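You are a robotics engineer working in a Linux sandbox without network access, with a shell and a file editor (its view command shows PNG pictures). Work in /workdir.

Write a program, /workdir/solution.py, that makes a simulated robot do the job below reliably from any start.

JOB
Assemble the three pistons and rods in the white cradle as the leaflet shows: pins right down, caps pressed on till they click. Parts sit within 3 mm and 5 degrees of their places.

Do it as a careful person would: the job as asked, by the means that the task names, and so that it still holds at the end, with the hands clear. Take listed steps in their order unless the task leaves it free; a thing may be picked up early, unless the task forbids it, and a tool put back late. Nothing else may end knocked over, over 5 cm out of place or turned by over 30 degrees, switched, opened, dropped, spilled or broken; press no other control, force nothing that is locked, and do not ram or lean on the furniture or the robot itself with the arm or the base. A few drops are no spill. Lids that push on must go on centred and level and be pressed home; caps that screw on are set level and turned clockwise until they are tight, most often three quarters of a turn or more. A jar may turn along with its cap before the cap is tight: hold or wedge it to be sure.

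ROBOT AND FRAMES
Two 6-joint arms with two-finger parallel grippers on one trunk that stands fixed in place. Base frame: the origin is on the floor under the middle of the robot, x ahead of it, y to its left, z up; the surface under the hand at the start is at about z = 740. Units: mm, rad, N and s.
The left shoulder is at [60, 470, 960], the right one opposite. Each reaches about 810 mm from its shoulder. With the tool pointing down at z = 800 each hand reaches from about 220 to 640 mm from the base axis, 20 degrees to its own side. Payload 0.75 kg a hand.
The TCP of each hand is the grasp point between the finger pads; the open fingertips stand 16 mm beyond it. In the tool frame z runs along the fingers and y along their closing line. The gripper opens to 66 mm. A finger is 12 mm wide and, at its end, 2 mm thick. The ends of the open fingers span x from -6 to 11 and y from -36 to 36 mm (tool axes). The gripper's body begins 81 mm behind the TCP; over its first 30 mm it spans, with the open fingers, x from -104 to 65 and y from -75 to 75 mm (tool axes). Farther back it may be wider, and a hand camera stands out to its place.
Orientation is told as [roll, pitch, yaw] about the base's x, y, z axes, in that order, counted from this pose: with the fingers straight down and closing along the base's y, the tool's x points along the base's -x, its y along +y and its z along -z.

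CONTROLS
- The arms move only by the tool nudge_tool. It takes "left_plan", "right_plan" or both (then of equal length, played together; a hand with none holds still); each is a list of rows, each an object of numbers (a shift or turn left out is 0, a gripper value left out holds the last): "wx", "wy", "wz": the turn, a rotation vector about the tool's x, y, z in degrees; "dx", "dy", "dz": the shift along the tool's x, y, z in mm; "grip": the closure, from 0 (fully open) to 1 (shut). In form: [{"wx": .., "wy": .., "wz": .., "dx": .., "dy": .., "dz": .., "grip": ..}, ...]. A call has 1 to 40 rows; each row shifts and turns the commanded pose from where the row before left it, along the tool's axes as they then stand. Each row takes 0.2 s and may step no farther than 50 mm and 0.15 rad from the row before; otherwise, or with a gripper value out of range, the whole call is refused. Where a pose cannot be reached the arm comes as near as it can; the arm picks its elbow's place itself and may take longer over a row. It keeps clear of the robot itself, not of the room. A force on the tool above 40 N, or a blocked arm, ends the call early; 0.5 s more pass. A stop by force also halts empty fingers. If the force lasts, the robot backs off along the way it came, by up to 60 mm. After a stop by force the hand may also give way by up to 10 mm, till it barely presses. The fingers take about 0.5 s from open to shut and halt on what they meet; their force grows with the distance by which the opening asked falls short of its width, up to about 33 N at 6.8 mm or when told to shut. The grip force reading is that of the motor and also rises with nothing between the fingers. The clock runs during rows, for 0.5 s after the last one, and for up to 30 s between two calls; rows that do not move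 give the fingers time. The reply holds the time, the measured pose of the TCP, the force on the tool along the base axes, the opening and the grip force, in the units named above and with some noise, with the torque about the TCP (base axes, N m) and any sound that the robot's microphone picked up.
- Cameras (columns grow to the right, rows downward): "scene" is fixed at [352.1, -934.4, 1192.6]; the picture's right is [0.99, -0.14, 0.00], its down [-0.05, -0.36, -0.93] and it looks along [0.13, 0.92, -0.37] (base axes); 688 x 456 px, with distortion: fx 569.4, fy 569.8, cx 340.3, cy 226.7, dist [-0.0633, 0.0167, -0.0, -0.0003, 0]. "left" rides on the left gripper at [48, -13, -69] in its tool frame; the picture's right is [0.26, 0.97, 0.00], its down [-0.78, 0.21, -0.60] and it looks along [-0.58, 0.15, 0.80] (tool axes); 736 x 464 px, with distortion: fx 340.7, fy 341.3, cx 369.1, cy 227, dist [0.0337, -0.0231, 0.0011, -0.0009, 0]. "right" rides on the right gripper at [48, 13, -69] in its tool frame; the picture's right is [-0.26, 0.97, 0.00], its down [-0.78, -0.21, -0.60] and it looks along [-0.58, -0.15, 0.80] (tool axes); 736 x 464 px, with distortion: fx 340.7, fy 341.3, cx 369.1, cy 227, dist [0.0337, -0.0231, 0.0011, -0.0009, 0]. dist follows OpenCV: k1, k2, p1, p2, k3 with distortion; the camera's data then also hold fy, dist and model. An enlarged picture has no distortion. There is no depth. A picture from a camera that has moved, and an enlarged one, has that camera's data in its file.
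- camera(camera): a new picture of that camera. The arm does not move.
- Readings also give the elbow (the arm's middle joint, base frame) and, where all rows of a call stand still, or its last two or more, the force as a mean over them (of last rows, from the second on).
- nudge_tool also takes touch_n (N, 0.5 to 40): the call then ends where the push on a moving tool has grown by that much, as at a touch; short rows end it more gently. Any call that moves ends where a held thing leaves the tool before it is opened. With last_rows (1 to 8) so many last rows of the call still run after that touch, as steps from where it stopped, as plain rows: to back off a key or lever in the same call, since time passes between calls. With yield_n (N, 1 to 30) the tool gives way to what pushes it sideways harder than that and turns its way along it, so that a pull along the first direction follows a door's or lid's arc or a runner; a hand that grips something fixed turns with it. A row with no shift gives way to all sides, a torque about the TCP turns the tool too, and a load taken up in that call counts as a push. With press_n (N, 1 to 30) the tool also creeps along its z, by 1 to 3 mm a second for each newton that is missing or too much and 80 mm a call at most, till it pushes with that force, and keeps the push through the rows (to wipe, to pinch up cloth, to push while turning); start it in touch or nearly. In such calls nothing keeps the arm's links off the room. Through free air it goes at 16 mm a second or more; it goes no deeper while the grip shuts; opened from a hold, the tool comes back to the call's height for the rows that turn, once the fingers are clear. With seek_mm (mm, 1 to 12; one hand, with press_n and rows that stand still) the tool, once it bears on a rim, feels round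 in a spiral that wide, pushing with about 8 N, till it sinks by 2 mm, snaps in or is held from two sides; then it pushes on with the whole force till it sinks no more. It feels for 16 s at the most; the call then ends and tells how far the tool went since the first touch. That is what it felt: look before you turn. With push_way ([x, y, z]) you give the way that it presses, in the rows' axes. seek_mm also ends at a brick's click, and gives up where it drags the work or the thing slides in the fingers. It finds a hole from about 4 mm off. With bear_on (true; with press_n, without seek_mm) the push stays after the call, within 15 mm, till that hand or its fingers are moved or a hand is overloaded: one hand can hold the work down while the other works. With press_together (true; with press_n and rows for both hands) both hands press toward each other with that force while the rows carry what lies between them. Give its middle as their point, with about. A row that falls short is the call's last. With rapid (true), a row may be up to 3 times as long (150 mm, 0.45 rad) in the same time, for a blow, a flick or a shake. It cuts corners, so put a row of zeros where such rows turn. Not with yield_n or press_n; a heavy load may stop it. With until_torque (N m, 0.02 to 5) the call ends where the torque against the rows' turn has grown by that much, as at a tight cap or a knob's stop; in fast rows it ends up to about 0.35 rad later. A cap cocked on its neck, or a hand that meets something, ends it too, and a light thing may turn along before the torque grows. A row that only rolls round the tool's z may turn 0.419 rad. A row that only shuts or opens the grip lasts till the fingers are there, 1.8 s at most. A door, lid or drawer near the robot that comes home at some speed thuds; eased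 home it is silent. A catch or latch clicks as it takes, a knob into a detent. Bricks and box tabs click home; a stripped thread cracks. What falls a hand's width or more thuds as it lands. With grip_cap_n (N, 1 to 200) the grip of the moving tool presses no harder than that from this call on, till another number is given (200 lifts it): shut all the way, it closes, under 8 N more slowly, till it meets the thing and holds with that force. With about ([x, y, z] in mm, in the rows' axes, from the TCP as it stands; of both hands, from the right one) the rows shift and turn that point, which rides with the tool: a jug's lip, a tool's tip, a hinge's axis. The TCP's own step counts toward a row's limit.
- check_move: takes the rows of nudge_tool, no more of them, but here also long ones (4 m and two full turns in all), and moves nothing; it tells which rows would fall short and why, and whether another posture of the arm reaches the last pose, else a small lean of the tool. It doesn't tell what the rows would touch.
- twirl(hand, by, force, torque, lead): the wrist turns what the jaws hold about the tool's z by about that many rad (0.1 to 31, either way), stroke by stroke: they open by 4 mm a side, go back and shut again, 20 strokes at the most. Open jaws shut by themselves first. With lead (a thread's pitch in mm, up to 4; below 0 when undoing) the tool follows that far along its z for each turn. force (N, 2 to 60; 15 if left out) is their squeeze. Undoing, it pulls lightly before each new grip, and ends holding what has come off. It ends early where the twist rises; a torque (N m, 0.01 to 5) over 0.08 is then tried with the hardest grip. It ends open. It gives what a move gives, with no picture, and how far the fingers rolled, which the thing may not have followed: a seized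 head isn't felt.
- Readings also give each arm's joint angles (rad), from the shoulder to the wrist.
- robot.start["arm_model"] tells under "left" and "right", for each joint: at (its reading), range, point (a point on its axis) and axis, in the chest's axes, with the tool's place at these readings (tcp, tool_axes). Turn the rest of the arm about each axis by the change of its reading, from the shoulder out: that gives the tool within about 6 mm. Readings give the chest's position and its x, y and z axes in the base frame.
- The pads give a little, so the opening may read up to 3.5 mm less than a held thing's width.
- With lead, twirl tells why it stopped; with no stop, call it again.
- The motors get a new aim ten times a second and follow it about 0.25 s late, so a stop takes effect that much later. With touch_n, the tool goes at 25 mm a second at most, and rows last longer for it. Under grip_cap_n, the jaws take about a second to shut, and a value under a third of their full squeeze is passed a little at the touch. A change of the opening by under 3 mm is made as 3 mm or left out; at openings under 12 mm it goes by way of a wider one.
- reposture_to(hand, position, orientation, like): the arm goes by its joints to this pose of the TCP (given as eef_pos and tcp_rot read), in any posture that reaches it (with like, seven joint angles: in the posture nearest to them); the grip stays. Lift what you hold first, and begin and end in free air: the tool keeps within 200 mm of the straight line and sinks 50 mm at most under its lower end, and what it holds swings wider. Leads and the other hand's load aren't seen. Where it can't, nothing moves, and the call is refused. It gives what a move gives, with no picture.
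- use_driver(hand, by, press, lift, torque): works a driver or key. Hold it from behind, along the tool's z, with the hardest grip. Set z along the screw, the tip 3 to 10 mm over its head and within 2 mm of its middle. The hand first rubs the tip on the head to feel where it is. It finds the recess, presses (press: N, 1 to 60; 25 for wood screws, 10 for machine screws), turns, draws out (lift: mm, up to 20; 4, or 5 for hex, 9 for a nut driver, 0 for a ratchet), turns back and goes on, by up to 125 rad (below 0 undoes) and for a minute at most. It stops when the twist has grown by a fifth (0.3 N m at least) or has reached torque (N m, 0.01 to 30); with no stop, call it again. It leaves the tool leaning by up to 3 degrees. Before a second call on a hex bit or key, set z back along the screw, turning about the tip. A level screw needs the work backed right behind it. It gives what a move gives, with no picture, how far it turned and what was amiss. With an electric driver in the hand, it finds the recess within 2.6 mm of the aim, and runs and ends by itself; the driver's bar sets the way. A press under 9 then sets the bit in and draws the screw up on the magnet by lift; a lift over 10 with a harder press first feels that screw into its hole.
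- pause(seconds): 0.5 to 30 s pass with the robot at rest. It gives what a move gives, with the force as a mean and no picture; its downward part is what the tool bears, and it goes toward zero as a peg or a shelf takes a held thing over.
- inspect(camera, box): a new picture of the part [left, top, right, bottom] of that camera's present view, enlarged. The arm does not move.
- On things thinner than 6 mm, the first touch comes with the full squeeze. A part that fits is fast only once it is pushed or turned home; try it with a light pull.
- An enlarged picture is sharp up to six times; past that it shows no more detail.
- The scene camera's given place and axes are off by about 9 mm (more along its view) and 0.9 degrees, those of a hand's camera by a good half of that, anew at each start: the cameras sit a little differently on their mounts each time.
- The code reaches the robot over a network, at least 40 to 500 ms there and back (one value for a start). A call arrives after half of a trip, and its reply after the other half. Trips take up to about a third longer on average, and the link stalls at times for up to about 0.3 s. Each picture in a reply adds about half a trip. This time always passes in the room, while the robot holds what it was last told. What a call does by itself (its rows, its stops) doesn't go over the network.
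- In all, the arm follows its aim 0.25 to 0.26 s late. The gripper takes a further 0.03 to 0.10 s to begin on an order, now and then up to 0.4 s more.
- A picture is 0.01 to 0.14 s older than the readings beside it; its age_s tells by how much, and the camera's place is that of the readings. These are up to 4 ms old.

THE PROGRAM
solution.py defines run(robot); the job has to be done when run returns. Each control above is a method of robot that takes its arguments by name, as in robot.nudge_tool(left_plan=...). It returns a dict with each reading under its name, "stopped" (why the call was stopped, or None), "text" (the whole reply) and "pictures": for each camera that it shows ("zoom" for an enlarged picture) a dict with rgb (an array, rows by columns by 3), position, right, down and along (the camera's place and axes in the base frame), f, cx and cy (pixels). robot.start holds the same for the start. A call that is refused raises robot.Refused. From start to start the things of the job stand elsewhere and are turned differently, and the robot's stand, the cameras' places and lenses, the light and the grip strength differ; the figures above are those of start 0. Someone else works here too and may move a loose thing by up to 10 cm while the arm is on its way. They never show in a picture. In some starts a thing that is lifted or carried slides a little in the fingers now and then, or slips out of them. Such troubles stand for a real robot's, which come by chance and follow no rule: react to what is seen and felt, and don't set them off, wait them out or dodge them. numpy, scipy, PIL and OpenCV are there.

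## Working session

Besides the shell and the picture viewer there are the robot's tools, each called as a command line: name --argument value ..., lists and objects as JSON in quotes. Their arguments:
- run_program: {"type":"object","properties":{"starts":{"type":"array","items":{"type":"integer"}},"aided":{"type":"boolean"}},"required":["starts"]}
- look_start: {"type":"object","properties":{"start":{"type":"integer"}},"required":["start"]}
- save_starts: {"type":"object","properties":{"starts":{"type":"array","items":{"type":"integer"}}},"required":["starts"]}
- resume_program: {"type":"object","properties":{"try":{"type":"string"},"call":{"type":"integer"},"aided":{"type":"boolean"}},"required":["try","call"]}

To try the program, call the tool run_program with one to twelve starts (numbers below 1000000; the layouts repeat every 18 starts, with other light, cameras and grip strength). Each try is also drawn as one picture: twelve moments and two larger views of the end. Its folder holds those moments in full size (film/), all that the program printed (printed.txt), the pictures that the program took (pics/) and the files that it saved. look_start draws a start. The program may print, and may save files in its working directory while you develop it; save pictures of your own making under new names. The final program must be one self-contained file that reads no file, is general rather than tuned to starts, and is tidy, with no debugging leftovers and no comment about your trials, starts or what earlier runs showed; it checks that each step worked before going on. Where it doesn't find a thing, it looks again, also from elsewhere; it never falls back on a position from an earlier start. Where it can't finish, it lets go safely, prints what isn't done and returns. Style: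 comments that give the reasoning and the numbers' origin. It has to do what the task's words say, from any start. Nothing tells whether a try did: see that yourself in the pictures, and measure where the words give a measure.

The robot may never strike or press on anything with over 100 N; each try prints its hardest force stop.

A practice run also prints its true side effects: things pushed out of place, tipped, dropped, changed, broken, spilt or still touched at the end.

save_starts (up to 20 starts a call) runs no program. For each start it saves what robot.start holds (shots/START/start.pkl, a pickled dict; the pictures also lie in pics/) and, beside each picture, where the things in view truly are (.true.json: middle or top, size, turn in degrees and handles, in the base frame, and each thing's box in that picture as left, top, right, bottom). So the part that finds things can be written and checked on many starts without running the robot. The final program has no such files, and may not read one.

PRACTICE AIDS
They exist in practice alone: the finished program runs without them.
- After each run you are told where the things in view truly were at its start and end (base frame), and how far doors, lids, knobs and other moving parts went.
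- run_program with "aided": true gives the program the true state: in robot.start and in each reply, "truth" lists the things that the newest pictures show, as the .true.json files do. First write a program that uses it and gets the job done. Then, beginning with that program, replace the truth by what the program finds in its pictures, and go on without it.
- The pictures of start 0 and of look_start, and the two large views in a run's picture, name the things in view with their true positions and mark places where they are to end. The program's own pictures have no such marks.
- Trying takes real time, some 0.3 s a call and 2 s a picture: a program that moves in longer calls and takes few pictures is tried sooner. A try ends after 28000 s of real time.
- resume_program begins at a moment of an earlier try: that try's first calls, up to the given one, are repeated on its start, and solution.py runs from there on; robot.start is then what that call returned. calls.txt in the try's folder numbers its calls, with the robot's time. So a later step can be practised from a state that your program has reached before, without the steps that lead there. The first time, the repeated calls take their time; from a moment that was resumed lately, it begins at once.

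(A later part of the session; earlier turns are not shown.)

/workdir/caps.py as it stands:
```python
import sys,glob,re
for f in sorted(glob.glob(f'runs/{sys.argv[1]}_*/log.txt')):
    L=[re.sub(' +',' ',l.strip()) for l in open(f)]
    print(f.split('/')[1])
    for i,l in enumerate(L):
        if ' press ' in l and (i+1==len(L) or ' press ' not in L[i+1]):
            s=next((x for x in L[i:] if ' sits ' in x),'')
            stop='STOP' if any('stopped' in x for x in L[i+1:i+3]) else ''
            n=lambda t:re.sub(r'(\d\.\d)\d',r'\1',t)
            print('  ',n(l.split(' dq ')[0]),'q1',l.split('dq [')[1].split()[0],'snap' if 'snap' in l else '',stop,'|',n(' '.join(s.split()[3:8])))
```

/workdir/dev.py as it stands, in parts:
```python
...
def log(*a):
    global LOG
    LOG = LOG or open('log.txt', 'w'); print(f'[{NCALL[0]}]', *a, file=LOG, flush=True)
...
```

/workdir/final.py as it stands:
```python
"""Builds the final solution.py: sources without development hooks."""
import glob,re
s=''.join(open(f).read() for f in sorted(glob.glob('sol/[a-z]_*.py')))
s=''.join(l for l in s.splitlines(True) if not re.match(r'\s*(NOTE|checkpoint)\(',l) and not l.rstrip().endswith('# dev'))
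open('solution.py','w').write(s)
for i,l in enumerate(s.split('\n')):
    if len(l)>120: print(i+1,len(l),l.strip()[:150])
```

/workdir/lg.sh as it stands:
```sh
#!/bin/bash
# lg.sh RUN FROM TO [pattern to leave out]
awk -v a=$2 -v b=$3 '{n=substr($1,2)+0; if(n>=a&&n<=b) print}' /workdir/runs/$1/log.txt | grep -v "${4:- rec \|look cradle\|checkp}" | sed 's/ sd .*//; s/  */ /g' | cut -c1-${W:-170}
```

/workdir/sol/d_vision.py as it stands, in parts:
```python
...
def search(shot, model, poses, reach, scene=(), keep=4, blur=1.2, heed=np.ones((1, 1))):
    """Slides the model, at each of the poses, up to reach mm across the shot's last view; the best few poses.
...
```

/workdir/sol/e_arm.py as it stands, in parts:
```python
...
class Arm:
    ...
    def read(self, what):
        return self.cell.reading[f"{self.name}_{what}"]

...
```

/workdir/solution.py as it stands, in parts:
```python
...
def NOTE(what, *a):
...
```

run_program --starts '[147,148,152,153]'

```text
start 147: the program ran to its end; ended at 1232 s after 944 calls; force stops 0; side effects: none; picture: runs/054_start147/film.png
truly, at the start (base frame, mm): piston middle [580.0, 373.0, 779.0], turned -86.0 degrees; connecting rod middle [625.0, -225.0, 748.0], turned -91.0 degrees; gudgeon pin middle [452.0, 301.0, 763.0], turned -86.0 degrees; piston middle [587.0, 283.0, 779.0], turned -86.0 degrees; connecting rod middle [678.0, -309.0, 748.0], turned -85.0 degrees; gudgeon pin middle [455.0, 253.0, 763.0], turned -86.0 degrees; piston middle [594.0, 193.0, 779.0], turned -86.0 degrees; connecting rod middle [671.0, -435.0, 748.0], turned -83.0 degrees; gudgeon pin middle [459.0, 205.0, 763.0], turned -86.0 degrees; big-end cap middle [474.0, -212.0, 748.0], turned -97.0 degrees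; big-end cap middle [411.0, -297.0, 748.0], turned -93.0 degrees; big-end cap middle [531.0, -323.0, 748.0], turned -67.0 degrees
truly, at the end (base frame, mm): piston middle [638.0, -104.0, 779.0], turned -86.0 degrees; connecting rod middle [564.0, 70.0, 778.0], turned -85.0 degrees; gudgeon pin middle [628.0, -14.0, 780.0], turned -164.0 degrees; piston middle [625.0, 75.0, 779.0], turned -86.0 degrees; connecting rod middle [577.0, -108.0, 778.0], turned -86.0 degrees; gudgeon pin middle [635.0, -104.0, 780.0], turned 158.0 degrees; piston middle [631.0, -14.0, 779.0], turned -86.0 degrees; connecting rod middle [570.0, -18.0, 778.0], turned -86.0 degrees; gudgeon pin middle [621.0, 75.0, 780.0], turned -131.0 degrees; big-end cap middle [505.0, 65.0, 779.0], turned -85.0 degrees; big-end cap middle [519.0, -112.0, 779.0], turned -86.0 degrees; big-end cap middle [512.0, -23.0, 779.0], turned -86.0 degrees
DONE
[944] 1585 56 ['679 the held thing left the tool; the comman']

start 148: the program ran to its end; ended at 1465 s after 1103 calls; force stops 0; side effects: none; picture: runs/054_start148/film.png
truly, at the start (base frame, mm): piston middle [594.0, 374.0, 779.0], turned -85.0 degrees; connecting rod middle [689.0, -226.0, 748.0], turned -84.0 degrees; gudgeon pin middle [465.0, 301.0, 763.0], turned -85.0 degrees; piston middle [601.0, 284.0, 779.0], turned -85.0 degrees; connecting rod middle [634.0, -316.0, 748.0], turned -90.0 degrees; gudgeon pin middle [469.0, 253.0, 763.0], turned -85.0 degrees; piston middle [609.0, 194.0, 779.0], turned -85.0 degrees; connecting rod middle [665.0, -447.0, 748.0], turned -89.0 degrees; gudgeon pin middle [473.0, 205.0, 763.0], turned -85.0 degrees; big-end cap middle [400.0, -168.0, 748.0], turned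 -108.0 degrees; big-end cap middle [515.0, -319.0, 748.0], turned -51.0 degrees; big-end cap middle [459.0, -318.0, 748.0], turned -83.0 degrees
truly, at the end (base frame, mm): piston middle [655.0, -102.0, 779.0], turned -85.0 degrees; connecting rod middle [579.0, 71.0, 778.0], turned -84.0 degrees; gudgeon pin middle [644.0, -12.0, 780.0], turned -162.0 degrees; piston middle [640.0, 77.0, 779.0], turned -85.0 degrees; connecting rod middle [594.0, -107.0, 778.0], turned -85.0 degrees; gudgeon pin middle [651.0, -102.0, 780.0], turned -73.0 degrees; piston middle [647.0, -12.0, 779.0], turned -85.0 degrees; connecting rod middle [586.0, -17.0, 778.0], turned -85.0 degrees; gudgeon pin middle [636.0, 77.0, 780.0], turned -143.0 degrees; big-end cap middle [520.0, 65.0, 779.0], turned -84.0 degrees; big-end cap middle [528.0, -22.0, 779.0], turned -85.0 degrees; big-end cap middle [535.0, -112.0, 779.0], turned -85.0 degrees
DONE
[1103] 1858 185 ['222 the held thing left the tool; the comman', '515 the held thing left the tool; the comman', '557 the rod needs another grasp']

start 152: the program ran to its end; ended at 1780 s after 1151 calls; force stops 0; side effects: none; picture: runs/054_start152/film.png
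truly, at the start (base frame, mm): piston middle [603.0, 362.0, 779.0], turned -87.0 degrees; connecting rod middle [692.0, -226.0, 748.0], turned -79.0 degrees; gudgeon pin middle [472.0, 293.0, 763.0], turned -87.0 degrees; piston middle [607.0, 272.0, 779.0], turned -87.0 degrees; connecting rod middle [625.0, -326.0, 748.0], turned -95.0 degrees; gudgeon pin middle [474.0, 245.0, 763.0], turned -87.0 degrees; piston middle [612.0, 182.0, 779.0], turned -87.0 degrees; connecting rod middle [649.0, -444.0, 748.0], turned -94.0 degrees; gudgeon pin middle [477.0, 197.0, 763.0], turned -87.0 degrees; big-end cap middle [392.0, -126.0, 748.0], turned -50.0 degrees; big-end cap middle [488.0, -249.0, 748.0], turned -49.0 degrees; big-end cap middle [394.0, -352.0, 748.0], turned -55.0 degrees
truly, at the end (base frame, mm): piston middle [648.0, -116.0, 779.0], turned -87.0 degrees; connecting rod middle [578.0, 60.0, 778.0], turned -86.0 degrees; gudgeon pin middle [640.0, -27.0, 780.0], turned 61.0 degrees; piston middle [639.0, 64.0, 779.0], turned -87.0 degrees; connecting rod middle [587.0, -119.0, 778.0], turned -87.0 degrees; gudgeon pin middle [645.0, -116.0, 780.0], turned -37.0 degrees; piston middle [644.0, -27.0, 779.0], turned -87.0 degrees; connecting rod middle [583.0, -29.0, 778.0], turned -88.0 degrees; gudgeon pin middle [635.0, 64.0, 780.0], turned -121.0 degrees; big-end cap middle [519.0, 56.0, 779.0], turned -86.0 degrees; big-end cap middle [528.0, -122.0, 779.0], turned -87.0 degrees; big-end cap middle [524.0, -32.0, 779.0], turned -88.0 degrees
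DONE
[1151] 2100 106 ['248 the held thing left the tool; the comman', '474 the held thing left the tool; the comman', '496 the held thing left the tool; the comman', '616 out of reach', '741 the held thing left the tool; the comman']

start 153: the program ran to its end; ended at 1204 s after 960 calls; force stops 0; side effects: none; picture: runs/054_start153/film.png
truly, at the start (base frame, mm): piston middle [566.0, 402.0, 779.0], turned -84.0 degrees; connecting rod middle [662.0, -183.0, 748.0], turned -69.0 degrees; gudgeon pin middle [440.0, 325.0, 763.0], turned -84.0 degrees; piston middle [576.0, 312.0, 779.0], turned -84.0 degrees; connecting rod middle [655.0, -287.0, 748.0], turned -82.0 degrees; gudgeon pin middle [446.0, 277.0, 763.0], turned -84.0 degrees; piston middle [587.0, 223.0, 779.0], turned -84.0 degrees; connecting rod middle [619.0, -420.0, 748.0], turned -85.0 degrees; gudgeon pin middle [451.0, 230.0, 763.0], turned -84.0 degrees; big-end cap middle [543.0, -232.0, 748.0], turned -85.0 degrees; big-end cap middle [414.0, -194.0, 748.0], turned -111.0 degrees; big-end cap middle [466.0, -374.0, 748.0], turned -117.0 degrees
truly, at the end (base frame, mm): piston middle [641.0, -72.0, 779.0], turned -84.0 degrees; connecting rod middle [560.0, 99.0, 778.0], turned -83.0 degrees; gudgeon pin middle [627.0, 15.0, 780.0], turned 17.0 degrees; piston middle [621.0, 106.0, 779.0], turned -84.0 degrees; connecting rod middle [580.0, -80.0, 778.0], turned -83.0 degrees; gudgeon pin middle [637.0, -73.0, 780.0], turned -95.0 degrees; piston middle [631.0, 15.0, 779.0], turned -84.0 degrees; connecting rod middle [570.0, 10.0, 778.0], turned -85.0 degrees; gudgeon pin middle [617.0, 105.0, 780.0], turned 24.0 degrees; big-end cap middle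 [522.0, -87.0, 779.0], turned -83.0 degrees; big-end cap middle [502.0, 92.0, 779.0], turned -83.0 degrees; big-end cap middle [511.0, 4.0, 779.0], turned -85.0 degrees
DONE
[960] 1522 51 ['278 the fingers did not close on the rod as ', '282 the rod is not where it was', '415 the held thing left the tool; the comman', '590 the held thing left the tool; the comman']
```

```bash
cd /workdir; cp -r sol sol_bak8; python3 caps.py 054 | grep "snap\|start" | cut -c1-80; python3 - <<'E'
import re,glob
for f in sorted(glob.glob('runs/054*/log.txt')):
    L=open(f).read().split('\n')
    for i,l in enumerate(L):
        if 'TROUBLE' in l and 'held thing' in l:
            pl=[x for x in L[:i] if ' plan ' in x][-1]; sh=[x for x in L[:i] if ' shut ' in x][-1]; fo=[x for x in L[i:] if ' found ' in x][0]
            print(f[14:17],re.sub(' +',' ',pl.split(' [')[0]),'|',' '.join(sh.split()[:3]),'|',l.split()[0],re.search('row \\d+',l)[0],'|',re.sub(' +',' ',fo)[:60])
E
```

```text
054_start147
   [773] press 20 gone [ 1.8 0.4 -0.1] F [-15.8, -3.2, 2.1] q1 -97. snap  | 1 [-
   [856] press 22 gone [ 1.6 -1.3 0.0] F [-19.7, -0.9, 1.8] q1 -79. snap  | -1 [
   [936] press 26 gone [ 2. -0.9 -0.3] F [-22.9, -9.8, 6.0] q1 -95. snap  | 0 [-
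054_start148
   [929] press 24 gone [1.6 1.0 0.0] F [-20.1, 1.0, 3.4] q1 -97. snap  | 1 [-0.2
   [1010] press 24 gone [ 3.1 -1.6 -1.4] F [-18.3, -1.1, 4.2] q1 -85. snap  | -1
   [1095] press 30 gone [ 2.4 0.4 -0.0] F [-21.0, -2.2, 4.4] q1 -96. snap  | 0 [
054_start152
   [945] press 28 gone [ 1.8 -1.3 0.0] F [-24.4, 8.3, 3.7] q1 -99. snap  | 1 [-0
   [1035] press 32 gone [ 2.1 -0.8 0.5] F [-21.9, -2.0, 3.0] q1 -94. snap  | -1 
   [1143] press 30 gone [ 2.7 0.8 -0.1] F [-23.4, -7.3, 5.4] q1 -96. snap  | 0 [
054_start153
   [796] press 26 gone [ 2.4 1.0 -0.3] F [-20.2, 2.6, 4.0] q1 -94. snap  | 1 [-0
   [874] press 20 gone [ 2.3 -2.6 -0.7] F [-16.4, -2.0, 2.2] q1 -74. snap  | -1 
   [952] press 26 gone [ 2.1 -0.7 -0.9] F [-19.7, -7.7, 2.5] q1 -97. snap  | 0 [
147 [659] plan cap 1 0.99 left x -7 z 2 lean 30 roll 0 | [677] shut 54.3 | [679] row 8 | [684] found cap [408. -34. 747.] [ 0. -0. 11.7] False False
148 [206] plan piston -1 0.57 left x 41 z -3 lean 24 roll 0 spun | [218] shut 57.5 | [222] row 10 | [231] found piston [510.5 453.1 760.2] [ -0.3 -14.9 161.9] F
148 [498] plan rod 0 0.78 right x 42 z -2 lean 40 roll 0 | [511] shut 19.0 | [515] row 9 | [554] found rod [367.6 -20.5 758.2] [-1.9 -7.3 9.2] True Fal
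152 [233] plan piston -1 0.92 right x 48 z -5 lean 44 roll 0 | [246] shut 57.1 | [248] row 8 | [252] found piston [387.1 -39.9 758.2] [ 0.3 -14.6 -1.5] Fal
152 [459] plan rod 0 0.84 right x 42 z -2 lean 35 roll 0 | [472] shut 19.0 | [474] row 5 | [481] found rod [309.7 -42.4 747. ] [0. 0.2 2.4] False False
152 [481] plan rod 0 0.81 right x 42 z -2 lean 35 roll 0 | [494] shut 19.2 | [496] row 7 | [500] found rod [308.4 -43.5 747.1] [0.1 0.2 1.5] False Fals
152 [726] plan pin 0 0.52 left x -3 z 9 lean-40 roll 0 | [739] shut 13.4 | [741] row 8 | [748] found pin [537.4 280.2 748.7] [137.7 87.4 129.6] True 
153 [398] plan rod 0 0.32 right x 42 z -2 lean 25 roll 0 | [411] shut 19.1 | [415] row 6 | [419] found rod [ 568.3 -412.7 747. ] [0. 0.1 1.8] False Fal
153 [572] plan pin -1 0.99 right x 4 z 9 lean 45 roll 0 | [588] shut 13.6 | [590] row 6 | [594] found pin [448.7 -8. 789. ] [ 0.2 -0.1 0. ] False Fals
```

run_program --starts '[154,155,156,157,158,159]'

```text
start 154: the program ran to its end; ended at 1242 s after 973 calls; force stops 0; side effects: none; picture: runs/055_start154/film.png
truly, at the start (base frame, mm): piston middle [578.0, 402.0, 779.0], turned -84.0 degrees; connecting rod middle [607.0, -187.0, 748.0], turned -84.0 degrees; gudgeon pin middle [451.0, 328.0, 763.0], turned -84.0 degrees; piston middle [587.0, 313.0, 779.0], turned -84.0 degrees; connecting rod middle [676.0, -263.0, 748.0], turned -75.0 degrees; gudgeon pin middle [455.0, 280.0, 763.0], turned -84.0 degrees; piston middle [595.0, 223.0, 779.0], turned -84.0 degrees; connecting rod middle [633.0, -403.0, 748.0], turned -120.0 degrees; gudgeon pin middle [460.0, 232.0, 763.0], turned -84.0 degrees; big-end cap middle [394.0, -94.0, 748.0], turned -74.0 degrees; big-end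 cap middle [437.0, -275.0, 748.0], turned -59.0 degrees; big-end cap middle [501.0, -288.0, 748.0], turned -55.0 degrees
truly, at the end (base frame, mm): piston middle [645.0, -73.0, 779.0], turned -84.0 degrees; connecting rod middle [567.0, 100.0, 778.0], turned -84.0 degrees; gudgeon pin middle [633.0, 15.0, 780.0], turned 25.0 degrees; piston middle [628.0, 106.0, 779.0], turned -84.0 degrees; connecting rod middle [585.0, -79.0, 778.0], turned -85.0 degrees; gudgeon pin middle [642.0, -74.0, 780.0], turned 174.0 degrees; piston middle [637.0, 15.0, 779.0], turned -84.0 degrees; connecting rod middle [576.0, 10.0, 778.0], turned -85.0 degrees; gudgeon pin middle [624.0, 105.0, 780.0], turned 39.0 degrees; big-end cap middle [509.0, 93.0, 779.0], turned -84.0 degrees; big-end cap middle [526.0, -84.0, 779.0], turned -85.0 degrees; big-end cap middle [517.0, 6.0, 779.0], turned -85.0 degrees
DONE
[973] 1526 53 ['770 the held thing left the tool; the comman']

start 155: the program ran to its end; ended at 1199 s after 987 calls; force stops 0; side effects: none; picture: runs/055_start155/film.png
truly, at the start (base frame, mm): piston middle [627.0, 345.0, 779.0], turned -90.0 degrees; connecting rod middle [674.0, -246.0, 748.0], turned -80.0 degrees; gudgeon pin middle [492.0, 285.0, 763.0], turned -90.0 degrees; piston middle [626.0, 255.0, 779.0], turned -90.0 degrees; connecting rod middle [595.0, -347.0, 748.0], turned -87.0 degrees; gudgeon pin middle [492.0, 237.0, 763.0], turned -90.0 degrees; piston middle [625.0, 165.0, 779.0], turned -90.0 degrees; connecting rod middle [583.0, -432.0, 748.0], turned -87.0 degrees; gudgeon pin middle [491.0, 189.0, 763.0], turned -90.0 degrees; big-end cap middle [411.0, -244.0, 748.0], turned -78.0 degrees; big-end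 cap middle [418.0, -360.0, 748.0], turned -67.0 degrees; big-end cap middle [468.0, -465.0, 748.0], turned -71.0 degrees
truly, at the end (base frame, mm): piston middle [644.0, -134.0, 779.0], turned -90.0 degrees; connecting rod middle [584.0, 45.0, 778.0], turned -90.0 degrees; gudgeon pin middle [641.0, -43.0, 780.0], turned -34.0 degrees; piston middle [645.0, 45.0, 779.0], turned -90.0 degrees; connecting rod middle [583.0, -133.0, 778.0], turned -90.0 degrees; gudgeon pin middle [640.0, -134.0, 780.0], turned -177.0 degrees; piston middle [644.0, -44.0, 779.0], turned -90.0 degrees; connecting rod middle [583.0, -43.0, 778.0], turned -90.0 degrees; gudgeon pin middle [642.0, 45.0, 780.0], turned 117.0 degrees; big-end cap middle [525.0, 45.0, 779.0], turned -90.0 degrees; big-end cap middle [524.0, -133.0, 779.0], turned -90.0 degrees; big-end cap middle [524.0, -43.0, 779.0], turned -90.0 degrees
DONE
[987] 1460 59 ['496 the held thing left the tool; the comman', '518 the held thing left the tool; the comman']

start 156: the program ran to its end; ended at 1050 s after 913 calls; force stops 0; side effects: none; picture: runs/055_start156/film.png
truly, at the start (base frame, mm): piston middle [585.0, 408.0, 779.0], turned -85.0 degrees; connecting rod middle [662.0, -161.0, 748.0], turned -82.0 degrees; gudgeon pin middle [457.0, 334.0, 763.0], turned -85.0 degrees; piston middle [592.0, 318.0, 779.0], turned -85.0 degrees; connecting rod middle [684.0, -266.0, 748.0], turned -108.0 degrees; gudgeon pin middle [461.0, 287.0, 763.0], turned -85.0 degrees; piston middle [600.0, 228.0, 779.0], turned -85.0 degrees; connecting rod middle [645.0, -391.0, 748.0], turned -105.0 degrees; gudgeon pin middle [465.0, 239.0, 763.0], turned -85.0 degrees; big-end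 cap middle [553.0, -199.0, 748.0], turned -68.0 degrees; big-end cap middle [474.0, -304.0, 748.0], turned -76.0 degrees; big-end cap middle [523.0, -299.0, 748.0], turned -91.0 degrees
truly, at the end (base frame, mm): piston middle [647.0, -68.0, 779.0], turned -85.0 degrees; connecting rod middle [571.0, 105.0, 778.0], turned -85.0 degrees; gudgeon pin middle [635.0, 22.0, 780.0], turned 16.0 degrees; piston middle [631.0, 109.0, 779.0], turned -85.0 degrees; connecting rod middle [586.0, -74.0, 778.0], turned -85.0 degrees; gudgeon pin middle [643.0, -69.0, 780.0], turned 153.0 degrees; piston middle [639.0, 22.0, 779.0], turned -85.0 degrees; connecting rod middle [578.0, 17.0, 778.0], turned -85.0 degrees; gudgeon pin middle [628.0, 109.0, 780.0], turned -117.0 degrees; big-end cap middle [512.0, 100.0, 779.0], turned -85.0 degrees; big-end cap middle [519.0, 11.0, 779.0], turned -85.0 degrees; big-end cap middle [527.0, -80.0, 779.0], turned -85.0 degrees
DONE
[913] 1332 56 ['196 the held thing left the tool; the comman']

start 157: the program ran to its end; ended at 1170 s after 980 calls; force stops 0; side effects: none; picture: runs/055_start157/film.png
truly, at the start (base frame, mm): piston middle [612.0, 366.0, 779.0], turned -89.0 degrees; connecting rod middle [597.0, -229.0, 748.0], turned -85.0 degrees; gudgeon pin middle [479.0, 301.0, 763.0], turned -89.0 degrees; piston middle [614.0, 276.0, 779.0], turned -89.0 degrees; connecting rod middle [676.0, -323.0, 748.0], turned -86.0 degrees; gudgeon pin middle [480.0, 253.0, 763.0], turned -89.0 degrees; piston middle [616.0, 186.0, 779.0], turned -89.0 degrees; connecting rod middle [614.0, -449.0, 748.0], turned -99.0 degrees; gudgeon pin middle [482.0, 205.0, 763.0], turned -89.0 degrees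; big-end cap middle [381.0, -124.0, 748.0], turned -127.0 degrees; big-end cap middle [488.0, -273.0, 748.0], turned -97.0 degrees; big-end cap middle [543.0, -319.0, 748.0], turned -93.0 degrees
truly, at the end (base frame, mm): piston middle [644.0, -113.0, 779.0], turned -89.0 degrees; connecting rod middle [579.0, 65.0, 778.0], turned -88.0 degrees; gudgeon pin middle [638.0, -23.0, 780.0], turned -54.0 degrees; piston middle [640.0, 67.0, 779.0], turned -89.0 degrees; connecting rod middle [583.0, -115.0, 778.0], turned -88.0 degrees; gudgeon pin middle [641.0, -113.0, 780.0], turned -69.0 degrees; piston middle [642.0, -23.0, 779.0], turned -89.0 degrees; connecting rod middle [581.0, -24.0, 778.0], turned -89.0 degrees; big-end cap middle [520.0, 64.0, 779.0], turned -88.0 degrees; big-end cap middle [524.0, -117.0, 779.0], turned -88.0 degrees; big-end cap middle [522.0, -25.0, 779.0], turned -89.0 degrees
DONE
[980] 1468 55 ['816 the fingers did not close on the cap as ', '821 the cap is not where it was']

start 158: the program ran to its end; ended at 1128 s after 917 calls; force stops 0; side effects: none; picture: runs/055_start158/film.png
truly, at the start (base frame, mm): piston middle [583.0, 379.0, 779.0], turned -85.0 degrees; connecting rod middle [632.0, -219.0, 748.0], turned -97.0 degrees; gudgeon pin middle [455.0, 306.0, 763.0], turned -85.0 degrees; piston middle [590.0, 290.0, 779.0], turned -85.0 degrees; connecting rod middle [676.0, -319.0, 748.0], turned -86.0 degrees; gudgeon pin middle [459.0, 259.0, 763.0], turned -85.0 degrees; piston middle [598.0, 200.0, 779.0], turned -85.0 degrees; connecting rod middle [656.0, -439.0, 748.0], turned -78.0 degrees; gudgeon pin middle [463.0, 211.0, 763.0], turned -85.0 degrees; big-end cap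 middle [383.0, -195.0, 748.0], turned -83.0 degrees; big-end cap middle [424.0, -272.0, 748.0], turned -101.0 degrees; big-end cap middle [503.0, -342.0, 748.0], turned -53.0 degrees
truly, at the end (base frame, mm): piston middle [644.0, -98.0, 779.0], turned -85.0 degrees; connecting rod middle [568.0, 77.0, 778.0], turned -86.0 degrees; gudgeon pin middle [633.0, -8.0, 780.0], turned -51.0 degrees; piston middle [629.0, 82.0, 779.0], turned -85.0 degrees; connecting rod middle [583.0, -102.0, 778.0], turned -86.0 degrees; gudgeon pin middle [640.0, -98.0, 780.0], turned -75.0 degrees; piston middle [636.0, -7.0, 779.0], turned -85.0 degrees; connecting rod middle [576.0, -12.0, 778.0], turned -86.0 degrees; gudgeon pin middle [625.0, 81.0, 780.0], turned -124.0 degrees; big-end cap middle [509.0, 73.0, 779.0], turned -86.0 degrees; big-end cap middle [524.0, -106.0, 779.0], turned -86.0 degrees; big-end cap middle [517.0, -17.0, 779.0], turned -86.0 degrees
DONE
[917] 1425 41 []

start 159: the program ran to its end; ended at 1482 s after 1059 calls; force stops 0; side effects: none; picture: runs/055_start159/film.png
truly, at the start (base frame, mm): piston middle [585.0, 372.0, 779.0], turned -87.0 degrees; connecting rod middle [609.0, -229.0, 748.0], turned -96.0 degrees; gudgeon pin middle [454.0, 303.0, 763.0], turned -87.0 degrees; piston middle [590.0, 282.0, 779.0], turned -87.0 degrees; connecting rod middle [593.0, -315.0, 748.0], turned -87.0 degrees; gudgeon pin middle [457.0, 255.0, 763.0], turned -87.0 degrees; piston middle [595.0, 192.0, 779.0], turned -87.0 degrees; connecting rod middle [628.0, -399.0, 748.0], turned -89.0 degrees; gudgeon pin middle [460.0, 207.0, 763.0], turned -87.0 degrees; big-end cap middle [495.0, -245.0, 748.0], turned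 -89.0 degrees; big-end cap middle [415.0, -222.0, 748.0], turned -101.0 degrees; big-end cap middle [429.0, -345.0, 748.0], turned -93.0 degrees
truly, at the end (base frame, mm): piston middle [632.0, -105.0, 779.0], turned -87.0 degrees; connecting rod middle [561.0, 69.0, 779.0], turned -87.0 degrees; gudgeon pin middle [623.0, -16.0, 780.0], turned -173.0 degrees; piston middle [622.0, 73.0, 779.0], turned -87.0 degrees; connecting rod middle [571.0, -109.0, 778.0], turned -86.0 degrees; gudgeon pin middle [628.0, -106.0, 780.0], turned 151.0 degrees; piston middle [627.0, -16.0, 779.0], turned -87.0 degrees; connecting rod middle [566.0, -20.0, 778.0], turned -86.0 degrees; gudgeon pin middle [619.0, 73.0, 780.0], turned 18.0 degrees; big-end cap middle [512.0, -113.0, 779.0], turned -86.0 degrees; big-end cap middle [502.0, 66.0, 779.0], turned -87.0 degrees; big-end cap middle [507.0, -23.0, 779.0], turned -86.0 degrees
DONE
[1059] 1768 70 ['284 the rod is not where it was', '355 the rod has slid in the fingers']
```

```bash
cd /workdir; grep "bore\|sits pin.*\[ *-\?[0-9]\.[0-9]* " runs/055_start157/log.txt | cut -c1-80 | head -6; W=130 ./lg.sh 055_start159 340 375 " rec \|look cradle\|checkp\| hunt\|creep\|look piston" | head -18
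```

```text
[541] bore 1.3884684 [ 0.  -0.   0.5]
[541] sits pin 1 [ 0.  -0.   0.5  0.   0.   0. ]
[639] bore 1.9421858 [-0.25  0.43 -0.  ]
[639] sits pin -1 [-0.25  0.43  0.    0.    0.    0.  ]
[718] bore 1.6317515 [0.25 0.43 0.  ]
[718] sits pin 0 [0.25 0.43 0.   0.   0.   0.  ]
[340] lowered [ 1.42 -0.61 1.48 -0.13 -0.39 -0.1 ]
[355] look rod share 0.28 shown 712 [502.2 70.2 777.4] [ 0.6 -0.7 2.9] moved [ 0.08 0.86 -0.99 0.81 -0.22 -0.87]
[355] look rod share 0.20 shown 467 [501.4 66.6 765.7] [-1.2 -9.8 4.9] moved [ -1.06 -2.64 -12.69 -0.86 -9.25 1.06]
[355] look rod share 0.15 shown 660 [513.7 64.8 772.3] [ 0.8 -22.6 2.5] moved [ 11.18 -5.31 -6.19 0.75 -22.11 -1.15]
[355] look rod share 0.25 shown 451 [501.4 65.3 763.6] [-12.5 -11.5 5.5] moved [ -1.14 -3.96 -14.75 -12.04 -11.16 0.49]
[355] look rod share 0.24 shown 475 [504.9 63.1 757.4] [ -4.6 -21.9 17.5] moved [ 2.18 -6.35 -21.03 -1.57 -21.82 12.64]
[355] look rod share 0.29 shown 364 [502.4 67.7 752.3] [ 7.9 -25.3 14.5] moved [ -0.15 -1.56 -26.09 10.36 -24. 12.17]
[355] look rod share 0.18 shown 634 [506.2 75.7 767.8] [-19.6 -22.1 19.7] moved [ 4.31 6.07 -10.57 -15.88 -23.94 11.79]
[355] TROUBLE the rod has slid in the fingers
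[359] look rod share 0.79 shown 966 [497.3 69.8 776.9] [ 0.3 -0.4 3.2] moved [-4.86 0.75 -1.44 0.5 0.08 -0.6 ]
[359] sits rod 1 [-16.44 -0.31 0.35 0.35 -0.24 -0.34]
[359] plan rod 1 0.93 left x 42 z 2 lean155 roll 0 [-81.4 90.5 36.4] [0. 0. 0.]
[363] look rod share 0.83 shown 1090 [496.4 68.5 777. ] [179.3 -0.5 3.3] moved [-0.28 0.43 -0.36 -0.85 0.16 -0.25]
```

```bash
cd /workdir && python3 final.py && python3 -c "import solution" && grep -c "NOTE\|checkpoint\|open(\|pickle\|truth\|# dev" solution.py; md5sum solution.py; cp solution.py final_v2.py; sed -n '/    def aside/,/def engaged/p' solution.py
```

```text
0
786346c124d816f2cea9995ba2cebfda  solution.py
    def aside(self, part, lane):
        """How far from a lane's middle a part is; a rod or cap, at its split face."""
        return abs((inv(self.lane(lane)) @ part.pose)[1, 3])

    def sits(self, part, lane):
        """Well within the job's 3 mm and 5 degrees; a rod's eye also within what the pin's chamfer takes up."""
        x = self.error(part, lane) * spread(1, (1, 1, part.kind is not PINS))
        if part.kind is RODS:       # the crown stops its eye 1 mm past its place, so a little more is the look's error
            x[0] -= np.clip(x[0] - 1, 0, 1)
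        if self.aside(part, lane) > 2.8:
            return False
        return (np.linalg.norm(x[:2]) < (1.9 if part.kind is RODS else 2.5) and abs(x[2]) < 2
                and np.linalg.norm(x[3:]) < 0.06 and not part.unsure and (part.clicked or part.kind is not CAPS))

    def engaged(self, part, lane):
```

run_program --starts '[160,161,162,163,164,165]'

```text
start 160: the program ran to its end; ended at 1150 s after 1018 calls; force stops 0; side effects: none; picture: runs/056_start160/film.png
truly, at the start (base frame, mm): piston middle [618.0, 361.0, 779.0], turned -90.0 degrees; connecting rod middle [669.0, -225.0, 748.0], turned -82.0 degrees; gudgeon pin middle [485.0, 298.0, 763.0], turned -90.0 degrees; piston middle [619.0, 271.0, 779.0], turned -90.0 degrees; connecting rod middle [593.0, -321.0, 748.0], turned -90.0 degrees; gudgeon pin middle [485.0, 250.0, 763.0], turned -90.0 degrees; piston middle [620.0, 181.0, 779.0], turned -90.0 degrees; connecting rod middle [637.0, -424.0, 748.0], turned -95.0 degrees; gudgeon pin middle [486.0, 202.0, 763.0], turned -90.0 degrees; big-end cap middle [343.0, -103.0, 748.0], turned -122.0 degrees; big-end cap middle [402.0, -197.0, 748.0], turned -113.0 degrees; big-end cap middle [477.0, -424.0, 748.0], turned -107.0 degrees
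truly, at the end (base frame, mm): piston middle [643.0, -119.0, 779.0], turned -90.0 degrees; connecting rod middle [581.0, 60.0, 778.0], turned -89.0 degrees; gudgeon pin middle [639.0, -28.0, 780.0], turned -162.0 degrees; piston middle [642.0, 61.0, 779.0], turned -90.0 degrees; connecting rod middle [582.0, -119.0, 778.0], turned -90.0 degrees; gudgeon pin middle [639.0, -119.0, 780.0], turned 166.0 degrees; piston middle [642.0, -28.0, 779.0], turned -90.0 degrees; connecting rod middle [581.0, -28.0, 778.0], turned -90.0 degrees; gudgeon pin middle [638.0, 61.0, 780.0], turned -123.0 degrees; big-end cap middle [522.0, 60.0, 779.0], turned -89.0 degrees; big-end cap middle [523.0, -118.0, 779.0], turned -90.0 degrees; big-end cap middle [522.0, -28.0, 779.0], turned -90.0 degrees
All twelve parts were seen to sit, and each cap clicked.

start 161: the program ran to its end; ended at 1325 s after 996 calls; force stops 0; side effects: none; picture: runs/056_start161/film.png
truly, at the start (base frame, mm): piston middle [608.0, 348.0, 779.0], turned -90.0 degrees; connecting rod middle [641.0, -241.0, 748.0], turned -71.0 degrees; gudgeon pin middle [474.0, 287.0, 763.0], turned -90.0 degrees; piston middle [608.0, 258.0, 779.0], turned -90.0 degrees; connecting rod middle [594.0, -349.0, 748.0], turned -84.0 degrees; gudgeon pin middle [474.0, 239.0, 763.0], turned -90.0 degrees; piston middle [608.0, 168.0, 779.0], turned -90.0 degrees; connecting rod middle [692.0, -456.0, 748.0], turned -79.0 degrees; gudgeon pin middle [474.0, 191.0, 763.0], turned -90.0 degrees; big-end cap middle [388.0, -219.0, 748.0], turned -63.0 degrees; big-end cap middle [462.0, -297.0, 748.0], turned -117.0 degrees; big-end cap middle [387.0, -373.0, 748.0], turned -81.0 degrees
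truly, at the end (base frame, mm): piston middle [629.0, -131.0, 779.0], turned -90.0 degrees; connecting rod middle [568.0, 49.0, 778.0], turned -90.0 degrees; gudgeon pin middle [626.0, -41.0, 780.0], turned -169.0 degrees; piston middle [629.0, 49.0, 779.0], turned -90.0 degrees; connecting rod middle [568.0, -131.0, 778.0], turned -90.0 degrees; gudgeon pin middle [625.0, -131.0, 780.0], turned -79.0 degrees; piston middle [629.0, -41.0, 779.0], turned -90.0 degrees; connecting rod middle [568.0, -42.0, 778.0], turned -90.0 degrees; gudgeon pin middle [626.0, 49.0, 780.0], turned -127.0 degrees; big-end cap middle [509.0, 48.0, 779.0], turned -90.0 degrees; big-end cap middle [509.0, -131.0, 779.0], turned -90.0 degrees; big-end cap middle [509.0, -42.0, 779.0], turned -90.0 degrees
All twelve parts were seen to sit, and each cap clicked.

start 162: the program ran to its end; ended at 1149 s after 920 calls; force stops 0; side effects: none; picture: runs/056_start162/film.png
truly, at the start (base frame, mm): piston middle [571.0, 422.0, 779.0], turned -83.0 degrees; connecting rod middle [641.0, -169.0, 748.0], turned -83.0 degrees; gudgeon pin middle [445.0, 344.0, 763.0], turned -83.0 degrees; piston middle [582.0, 332.0, 779.0], turned -83.0 degrees; connecting rod middle [696.0, -252.0, 748.0], turned -97.0 degrees; gudgeon pin middle [451.0, 296.0, 763.0], turned -83.0 degrees; piston middle [593.0, 243.0, 779.0], turned -83.0 degrees; connecting rod middle [640.0, -375.0, 748.0], turned -62.0 degrees; gudgeon pin middle [457.0, 249.0, 763.0], turned -83.0 degrees; big-end cap middle [388.0, -166.0, 748.0], turned -94.0 degrees; big-end cap middle [579.0, -249.0, 748.0], turned -90.0 degrees; big-end cap middle [518.0, -374.0, 748.0], turned -107.0 degrees
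truly, at the end (base frame, mm): piston middle [650.0, -51.0, 779.0], turned -83.0 degrees; connecting rod middle [567.0, 118.0, 778.0], turned -83.0 degrees; gudgeon pin middle [635.0, 37.0, 780.0], turned 24.0 degrees; piston middle [628.0, 126.0, 779.0], turned -83.0 degrees; connecting rod middle [589.0, -59.0, 778.0], turned -83.0 degrees; gudgeon pin middle [646.0, -52.0, 780.0], turned 170.0 degrees; piston middle [639.0, 37.0, 779.0], turned -83.0 degrees; connecting rod middle [578.0, 30.0, 778.0], turned -83.0 degrees; gudgeon pin middle [624.0, 126.0, 780.0], turned 22.0 degrees; big-end cap middle [509.0, 111.0, 779.0], turned -83.0 degrees; big-end cap middle [530.0, -66.0, 779.0], turned -83.0 degrees; big-end cap middle [520.0, 23.0, 779.0], turned -83.0 degrees
All twelve parts were seen to sit, and each cap clicked.

start 163: the program ran to its end; ended at 1662 s after 1029 calls; force stops 0; side effects: none; picture: runs/056_start163/film.png
truly, at the start (base frame, mm): piston middle [609.0, 351.0, 779.0], turned -89.0 degrees; connecting rod middle [645.0, -235.0, 748.0], turned -85.0 degrees; gudgeon pin middle [476.0, 285.0, 763.0], turned -89.0 degrees; piston middle [611.0, 261.0, 779.0], turned -89.0 degrees; connecting rod middle [597.0, -333.0, 748.0], turned -97.0 degrees; gudgeon pin middle [478.0, 237.0, 763.0], turned -89.0 degrees; piston middle [613.0, 171.0, 779.0], turned -89.0 degrees; connecting rod middle [584.0, -414.0, 748.0], turned -89.0 degrees; gudgeon pin middle [479.0, 189.0, 763.0], turned -89.0 degrees; big-end cap middle [453.0, -233.0, 748.0], turned -110.0 degrees; big-end cap middle [529.0, -245.0, 748.0], turned -100.0 degrees; big-end cap middle [374.0, -412.0, 748.0], turned -72.0 degrees
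truly, at the end (base frame, mm): piston middle [642.0, -128.0, 779.0], turned -89.0 degrees; connecting rod middle [576.0, 50.0, 778.0], turned -88.0 degrees; gudgeon pin middle [636.0, -38.0, 780.0], turned 36.0 degrees; piston middle [637.0, 52.0, 779.0], turned -89.0 degrees; connecting rod middle [581.0, -130.0, 778.0], turned -89.0 degrees; gudgeon pin middle [638.0, -129.0, 780.0], turned 36.0 degrees; piston middle [640.0, -38.0, 779.0], turned -89.0 degrees; connecting rod middle [579.0, -39.0, 779.0], turned -89.0 degrees; gudgeon pin middle [634.0, 52.0, 780.0], turned -146.0 degrees; big-end cap middle [517.0, 47.0, 779.0], turned -88.0 degrees; big-end cap middle [522.0, -131.0, 779.0], turned -89.0 degrees; big-end cap middle [519.0, -41.0, 779.0], turned -89.0 degrees
All twelve parts were seen to sit, and each cap clicked.

start 164: the program crashed; ended at 227 s after 173 calls; force stops 0; side effects: pr piston is still touched; picture: runs/056_start164/film.png
truly, at the start (base frame, mm): piston middle [604.0, 352.0, 779.0], turned -88.0 degrees; connecting rod middle [605.0, -254.0, 748.0], turned -88.0 degrees; gudgeon pin middle [472.0, 286.0, 763.0], turned -88.0 degrees; piston middle [607.0, 262.0, 779.0], turned -88.0 degrees; connecting rod middle [659.0, -334.0, 748.0], turned -79.0 degrees; gudgeon pin middle [473.0, 238.0, 763.0], turned -88.0 degrees; piston middle [610.0, 172.0, 779.0], turned -88.0 degrees; connecting rod middle [696.0, -438.0, 748.0], turned -106.0 degrees; gudgeon pin middle [475.0, 190.0, 763.0], turned -88.0 degrees; big-end cap middle [430.0, -273.0, 748.0], turned -82.0 degrees; big-end cap middle [375.0, -311.0, 748.0], turned -72.0 degrees; big-end cap middle [546.0, -431.0, 748.0], turned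 -92.0 degrees
truly, at the end (base frame, mm): piston middle [604.0, 352.0, 779.0], turned -88.0 degrees; connecting rod middle [605.0, -254.0, 748.0], turned -88.0 degrees; gudgeon pin middle [472.0, 286.0, 763.0], turned -88.0 degrees; piston middle [609.0, 261.0, 817.0], turned -88.0 degrees; connecting rod middle [659.0, -334.0, 748.0], turned -79.0 degrees; gudgeon pin middle [473.0, 238.0, 763.0], turned -88.0 degrees; piston middle [637.0, -36.0, 779.0], turned -88.0 degrees; connecting rod middle [696.0, -438.0, 748.0], turned -106.0 degrees; gudgeon pin middle [475.0, 190.0, 763.0], turned -88.0 degrees; big-end cap middle [430.0, -273.0, 748.0], turned -82.0 degrees; big-end cap middle [375.0, -311.0, 748.0], turned -72.0 degrees; big-end cap middle [546.0, -431.0, 748.0], turned -92.0 degrees; leaflet middle [860.0, 68.0, 873.0], turned -99.0 degrees
Traceback (most recent call last):
  File "solution.py", line 2105, in run
    job.assemble()
    ~~~~~~~~~~~~^^
  File "solution.py", line 2085, in assemble
    self.recover()
    ~~~~~~~~~~~~^^
  File "solution.py", line 2048, in recover
    self.free_hand(arm)
    ~~~~~~~~~~~~~~^^^^^
  File "solution.py", line 1687, in free_hand
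    marks, at = max((self.best_turn(arm, part, T, inv(arm.hold), arm.opening)
                ~~~^^^^^^^^^^^^^^^^^^^^^^^^^^^^^^^^^^^^^^^^^^^^^^^^^^^^^^^^^^
ValueError: max() iterable argument is empty

During handling of the above exception, another exception occurred:

Traceback (most recent call last):
  File "solution.py", line 2109, in run
    job.withdraw()
    ~~~~~~~~~~~~^^
  File "solution.py", line 2094, in withdraw
    self.free_hand(arm)
    ~~~~~~~~~~~~~~^^^^^
  File "solution.py", line 1687, in free_hand
    marks, at = max((self.best_turn(arm, part, T, inv(arm.hold), arm.opening)
                ~~~^^^^^^^^^^^^^^^^^^^^^^^^^^^^^^^^^^^^^^^^^^^^^^^^^^^^^^^^^^
ValueError: max() iterable argument is empty

start 165: the program ran to its end; ended at 1114 s after 926 calls; force stops 0; side effects: none; picture: runs/056_start165/film.png
truly, at the start (base frame, mm): piston middle [580.0, 373.0, 779.0], turned -86.0 degrees; connecting rod middle [625.0, -225.0, 748.0], turned -92.0 degrees; gudgeon pin middle [452.0, 301.0, 763.0], turned -86.0 degrees; piston middle [587.0, 283.0, 779.0], turned -86.0 degrees; connecting rod middle [678.0, -309.0, 748.0], turned -85.0 degrees; gudgeon pin middle [455.0, 253.0, 763.0], turned -86.0 degrees; piston middle [594.0, 193.0, 779.0], turned -86.0 degrees; connecting rod middle [671.0, -435.0, 748.0], turned -83.0 degrees; gudgeon pin middle [459.0, 205.0, 763.0], turned -86.0 degrees; big-end cap middle [474.0, -212.0, 748.0], turned -97.0 degrees; big-end cap middle [411.0, -297.0, 748.0], turned -93.0 degrees; big-end cap middle [531.0, -323.0, 748.0], turned -67.0 degrees
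truly, at the end (base frame, mm): piston middle [638.0, -103.0, 779.0], turned -86.0 degrees; connecting rod middle [564.0, 69.0, 778.0], turned -86.0 degrees; gudgeon pin middle [628.0, -14.0, 780.0], turned -48.0 degrees; piston middle [625.0, 74.0, 779.0], turned -86.0 degrees; connecting rod middle [577.0, -108.0, 778.0], turned -86.0 degrees; gudgeon pin middle [635.0, -104.0, 780.0], turned 151.0 degrees; piston middle [631.0, -13.0, 779.0], turned -86.0 degrees; connecting rod middle [570.0, -18.0, 778.0], turned -86.0 degrees; gudgeon pin middle [621.0, 74.0, 780.0], turned -120.0 degrees; big-end cap middle [505.0, 65.0, 779.0], turned -86.0 degrees; big-end cap middle [519.0, -112.0, 779.0], turned -86.0 degrees; big-end cap middle [512.0, -23.0, 779.0], turned -86.0 degrees
All twelve parts were seen to sit, and each cap clicked.
```

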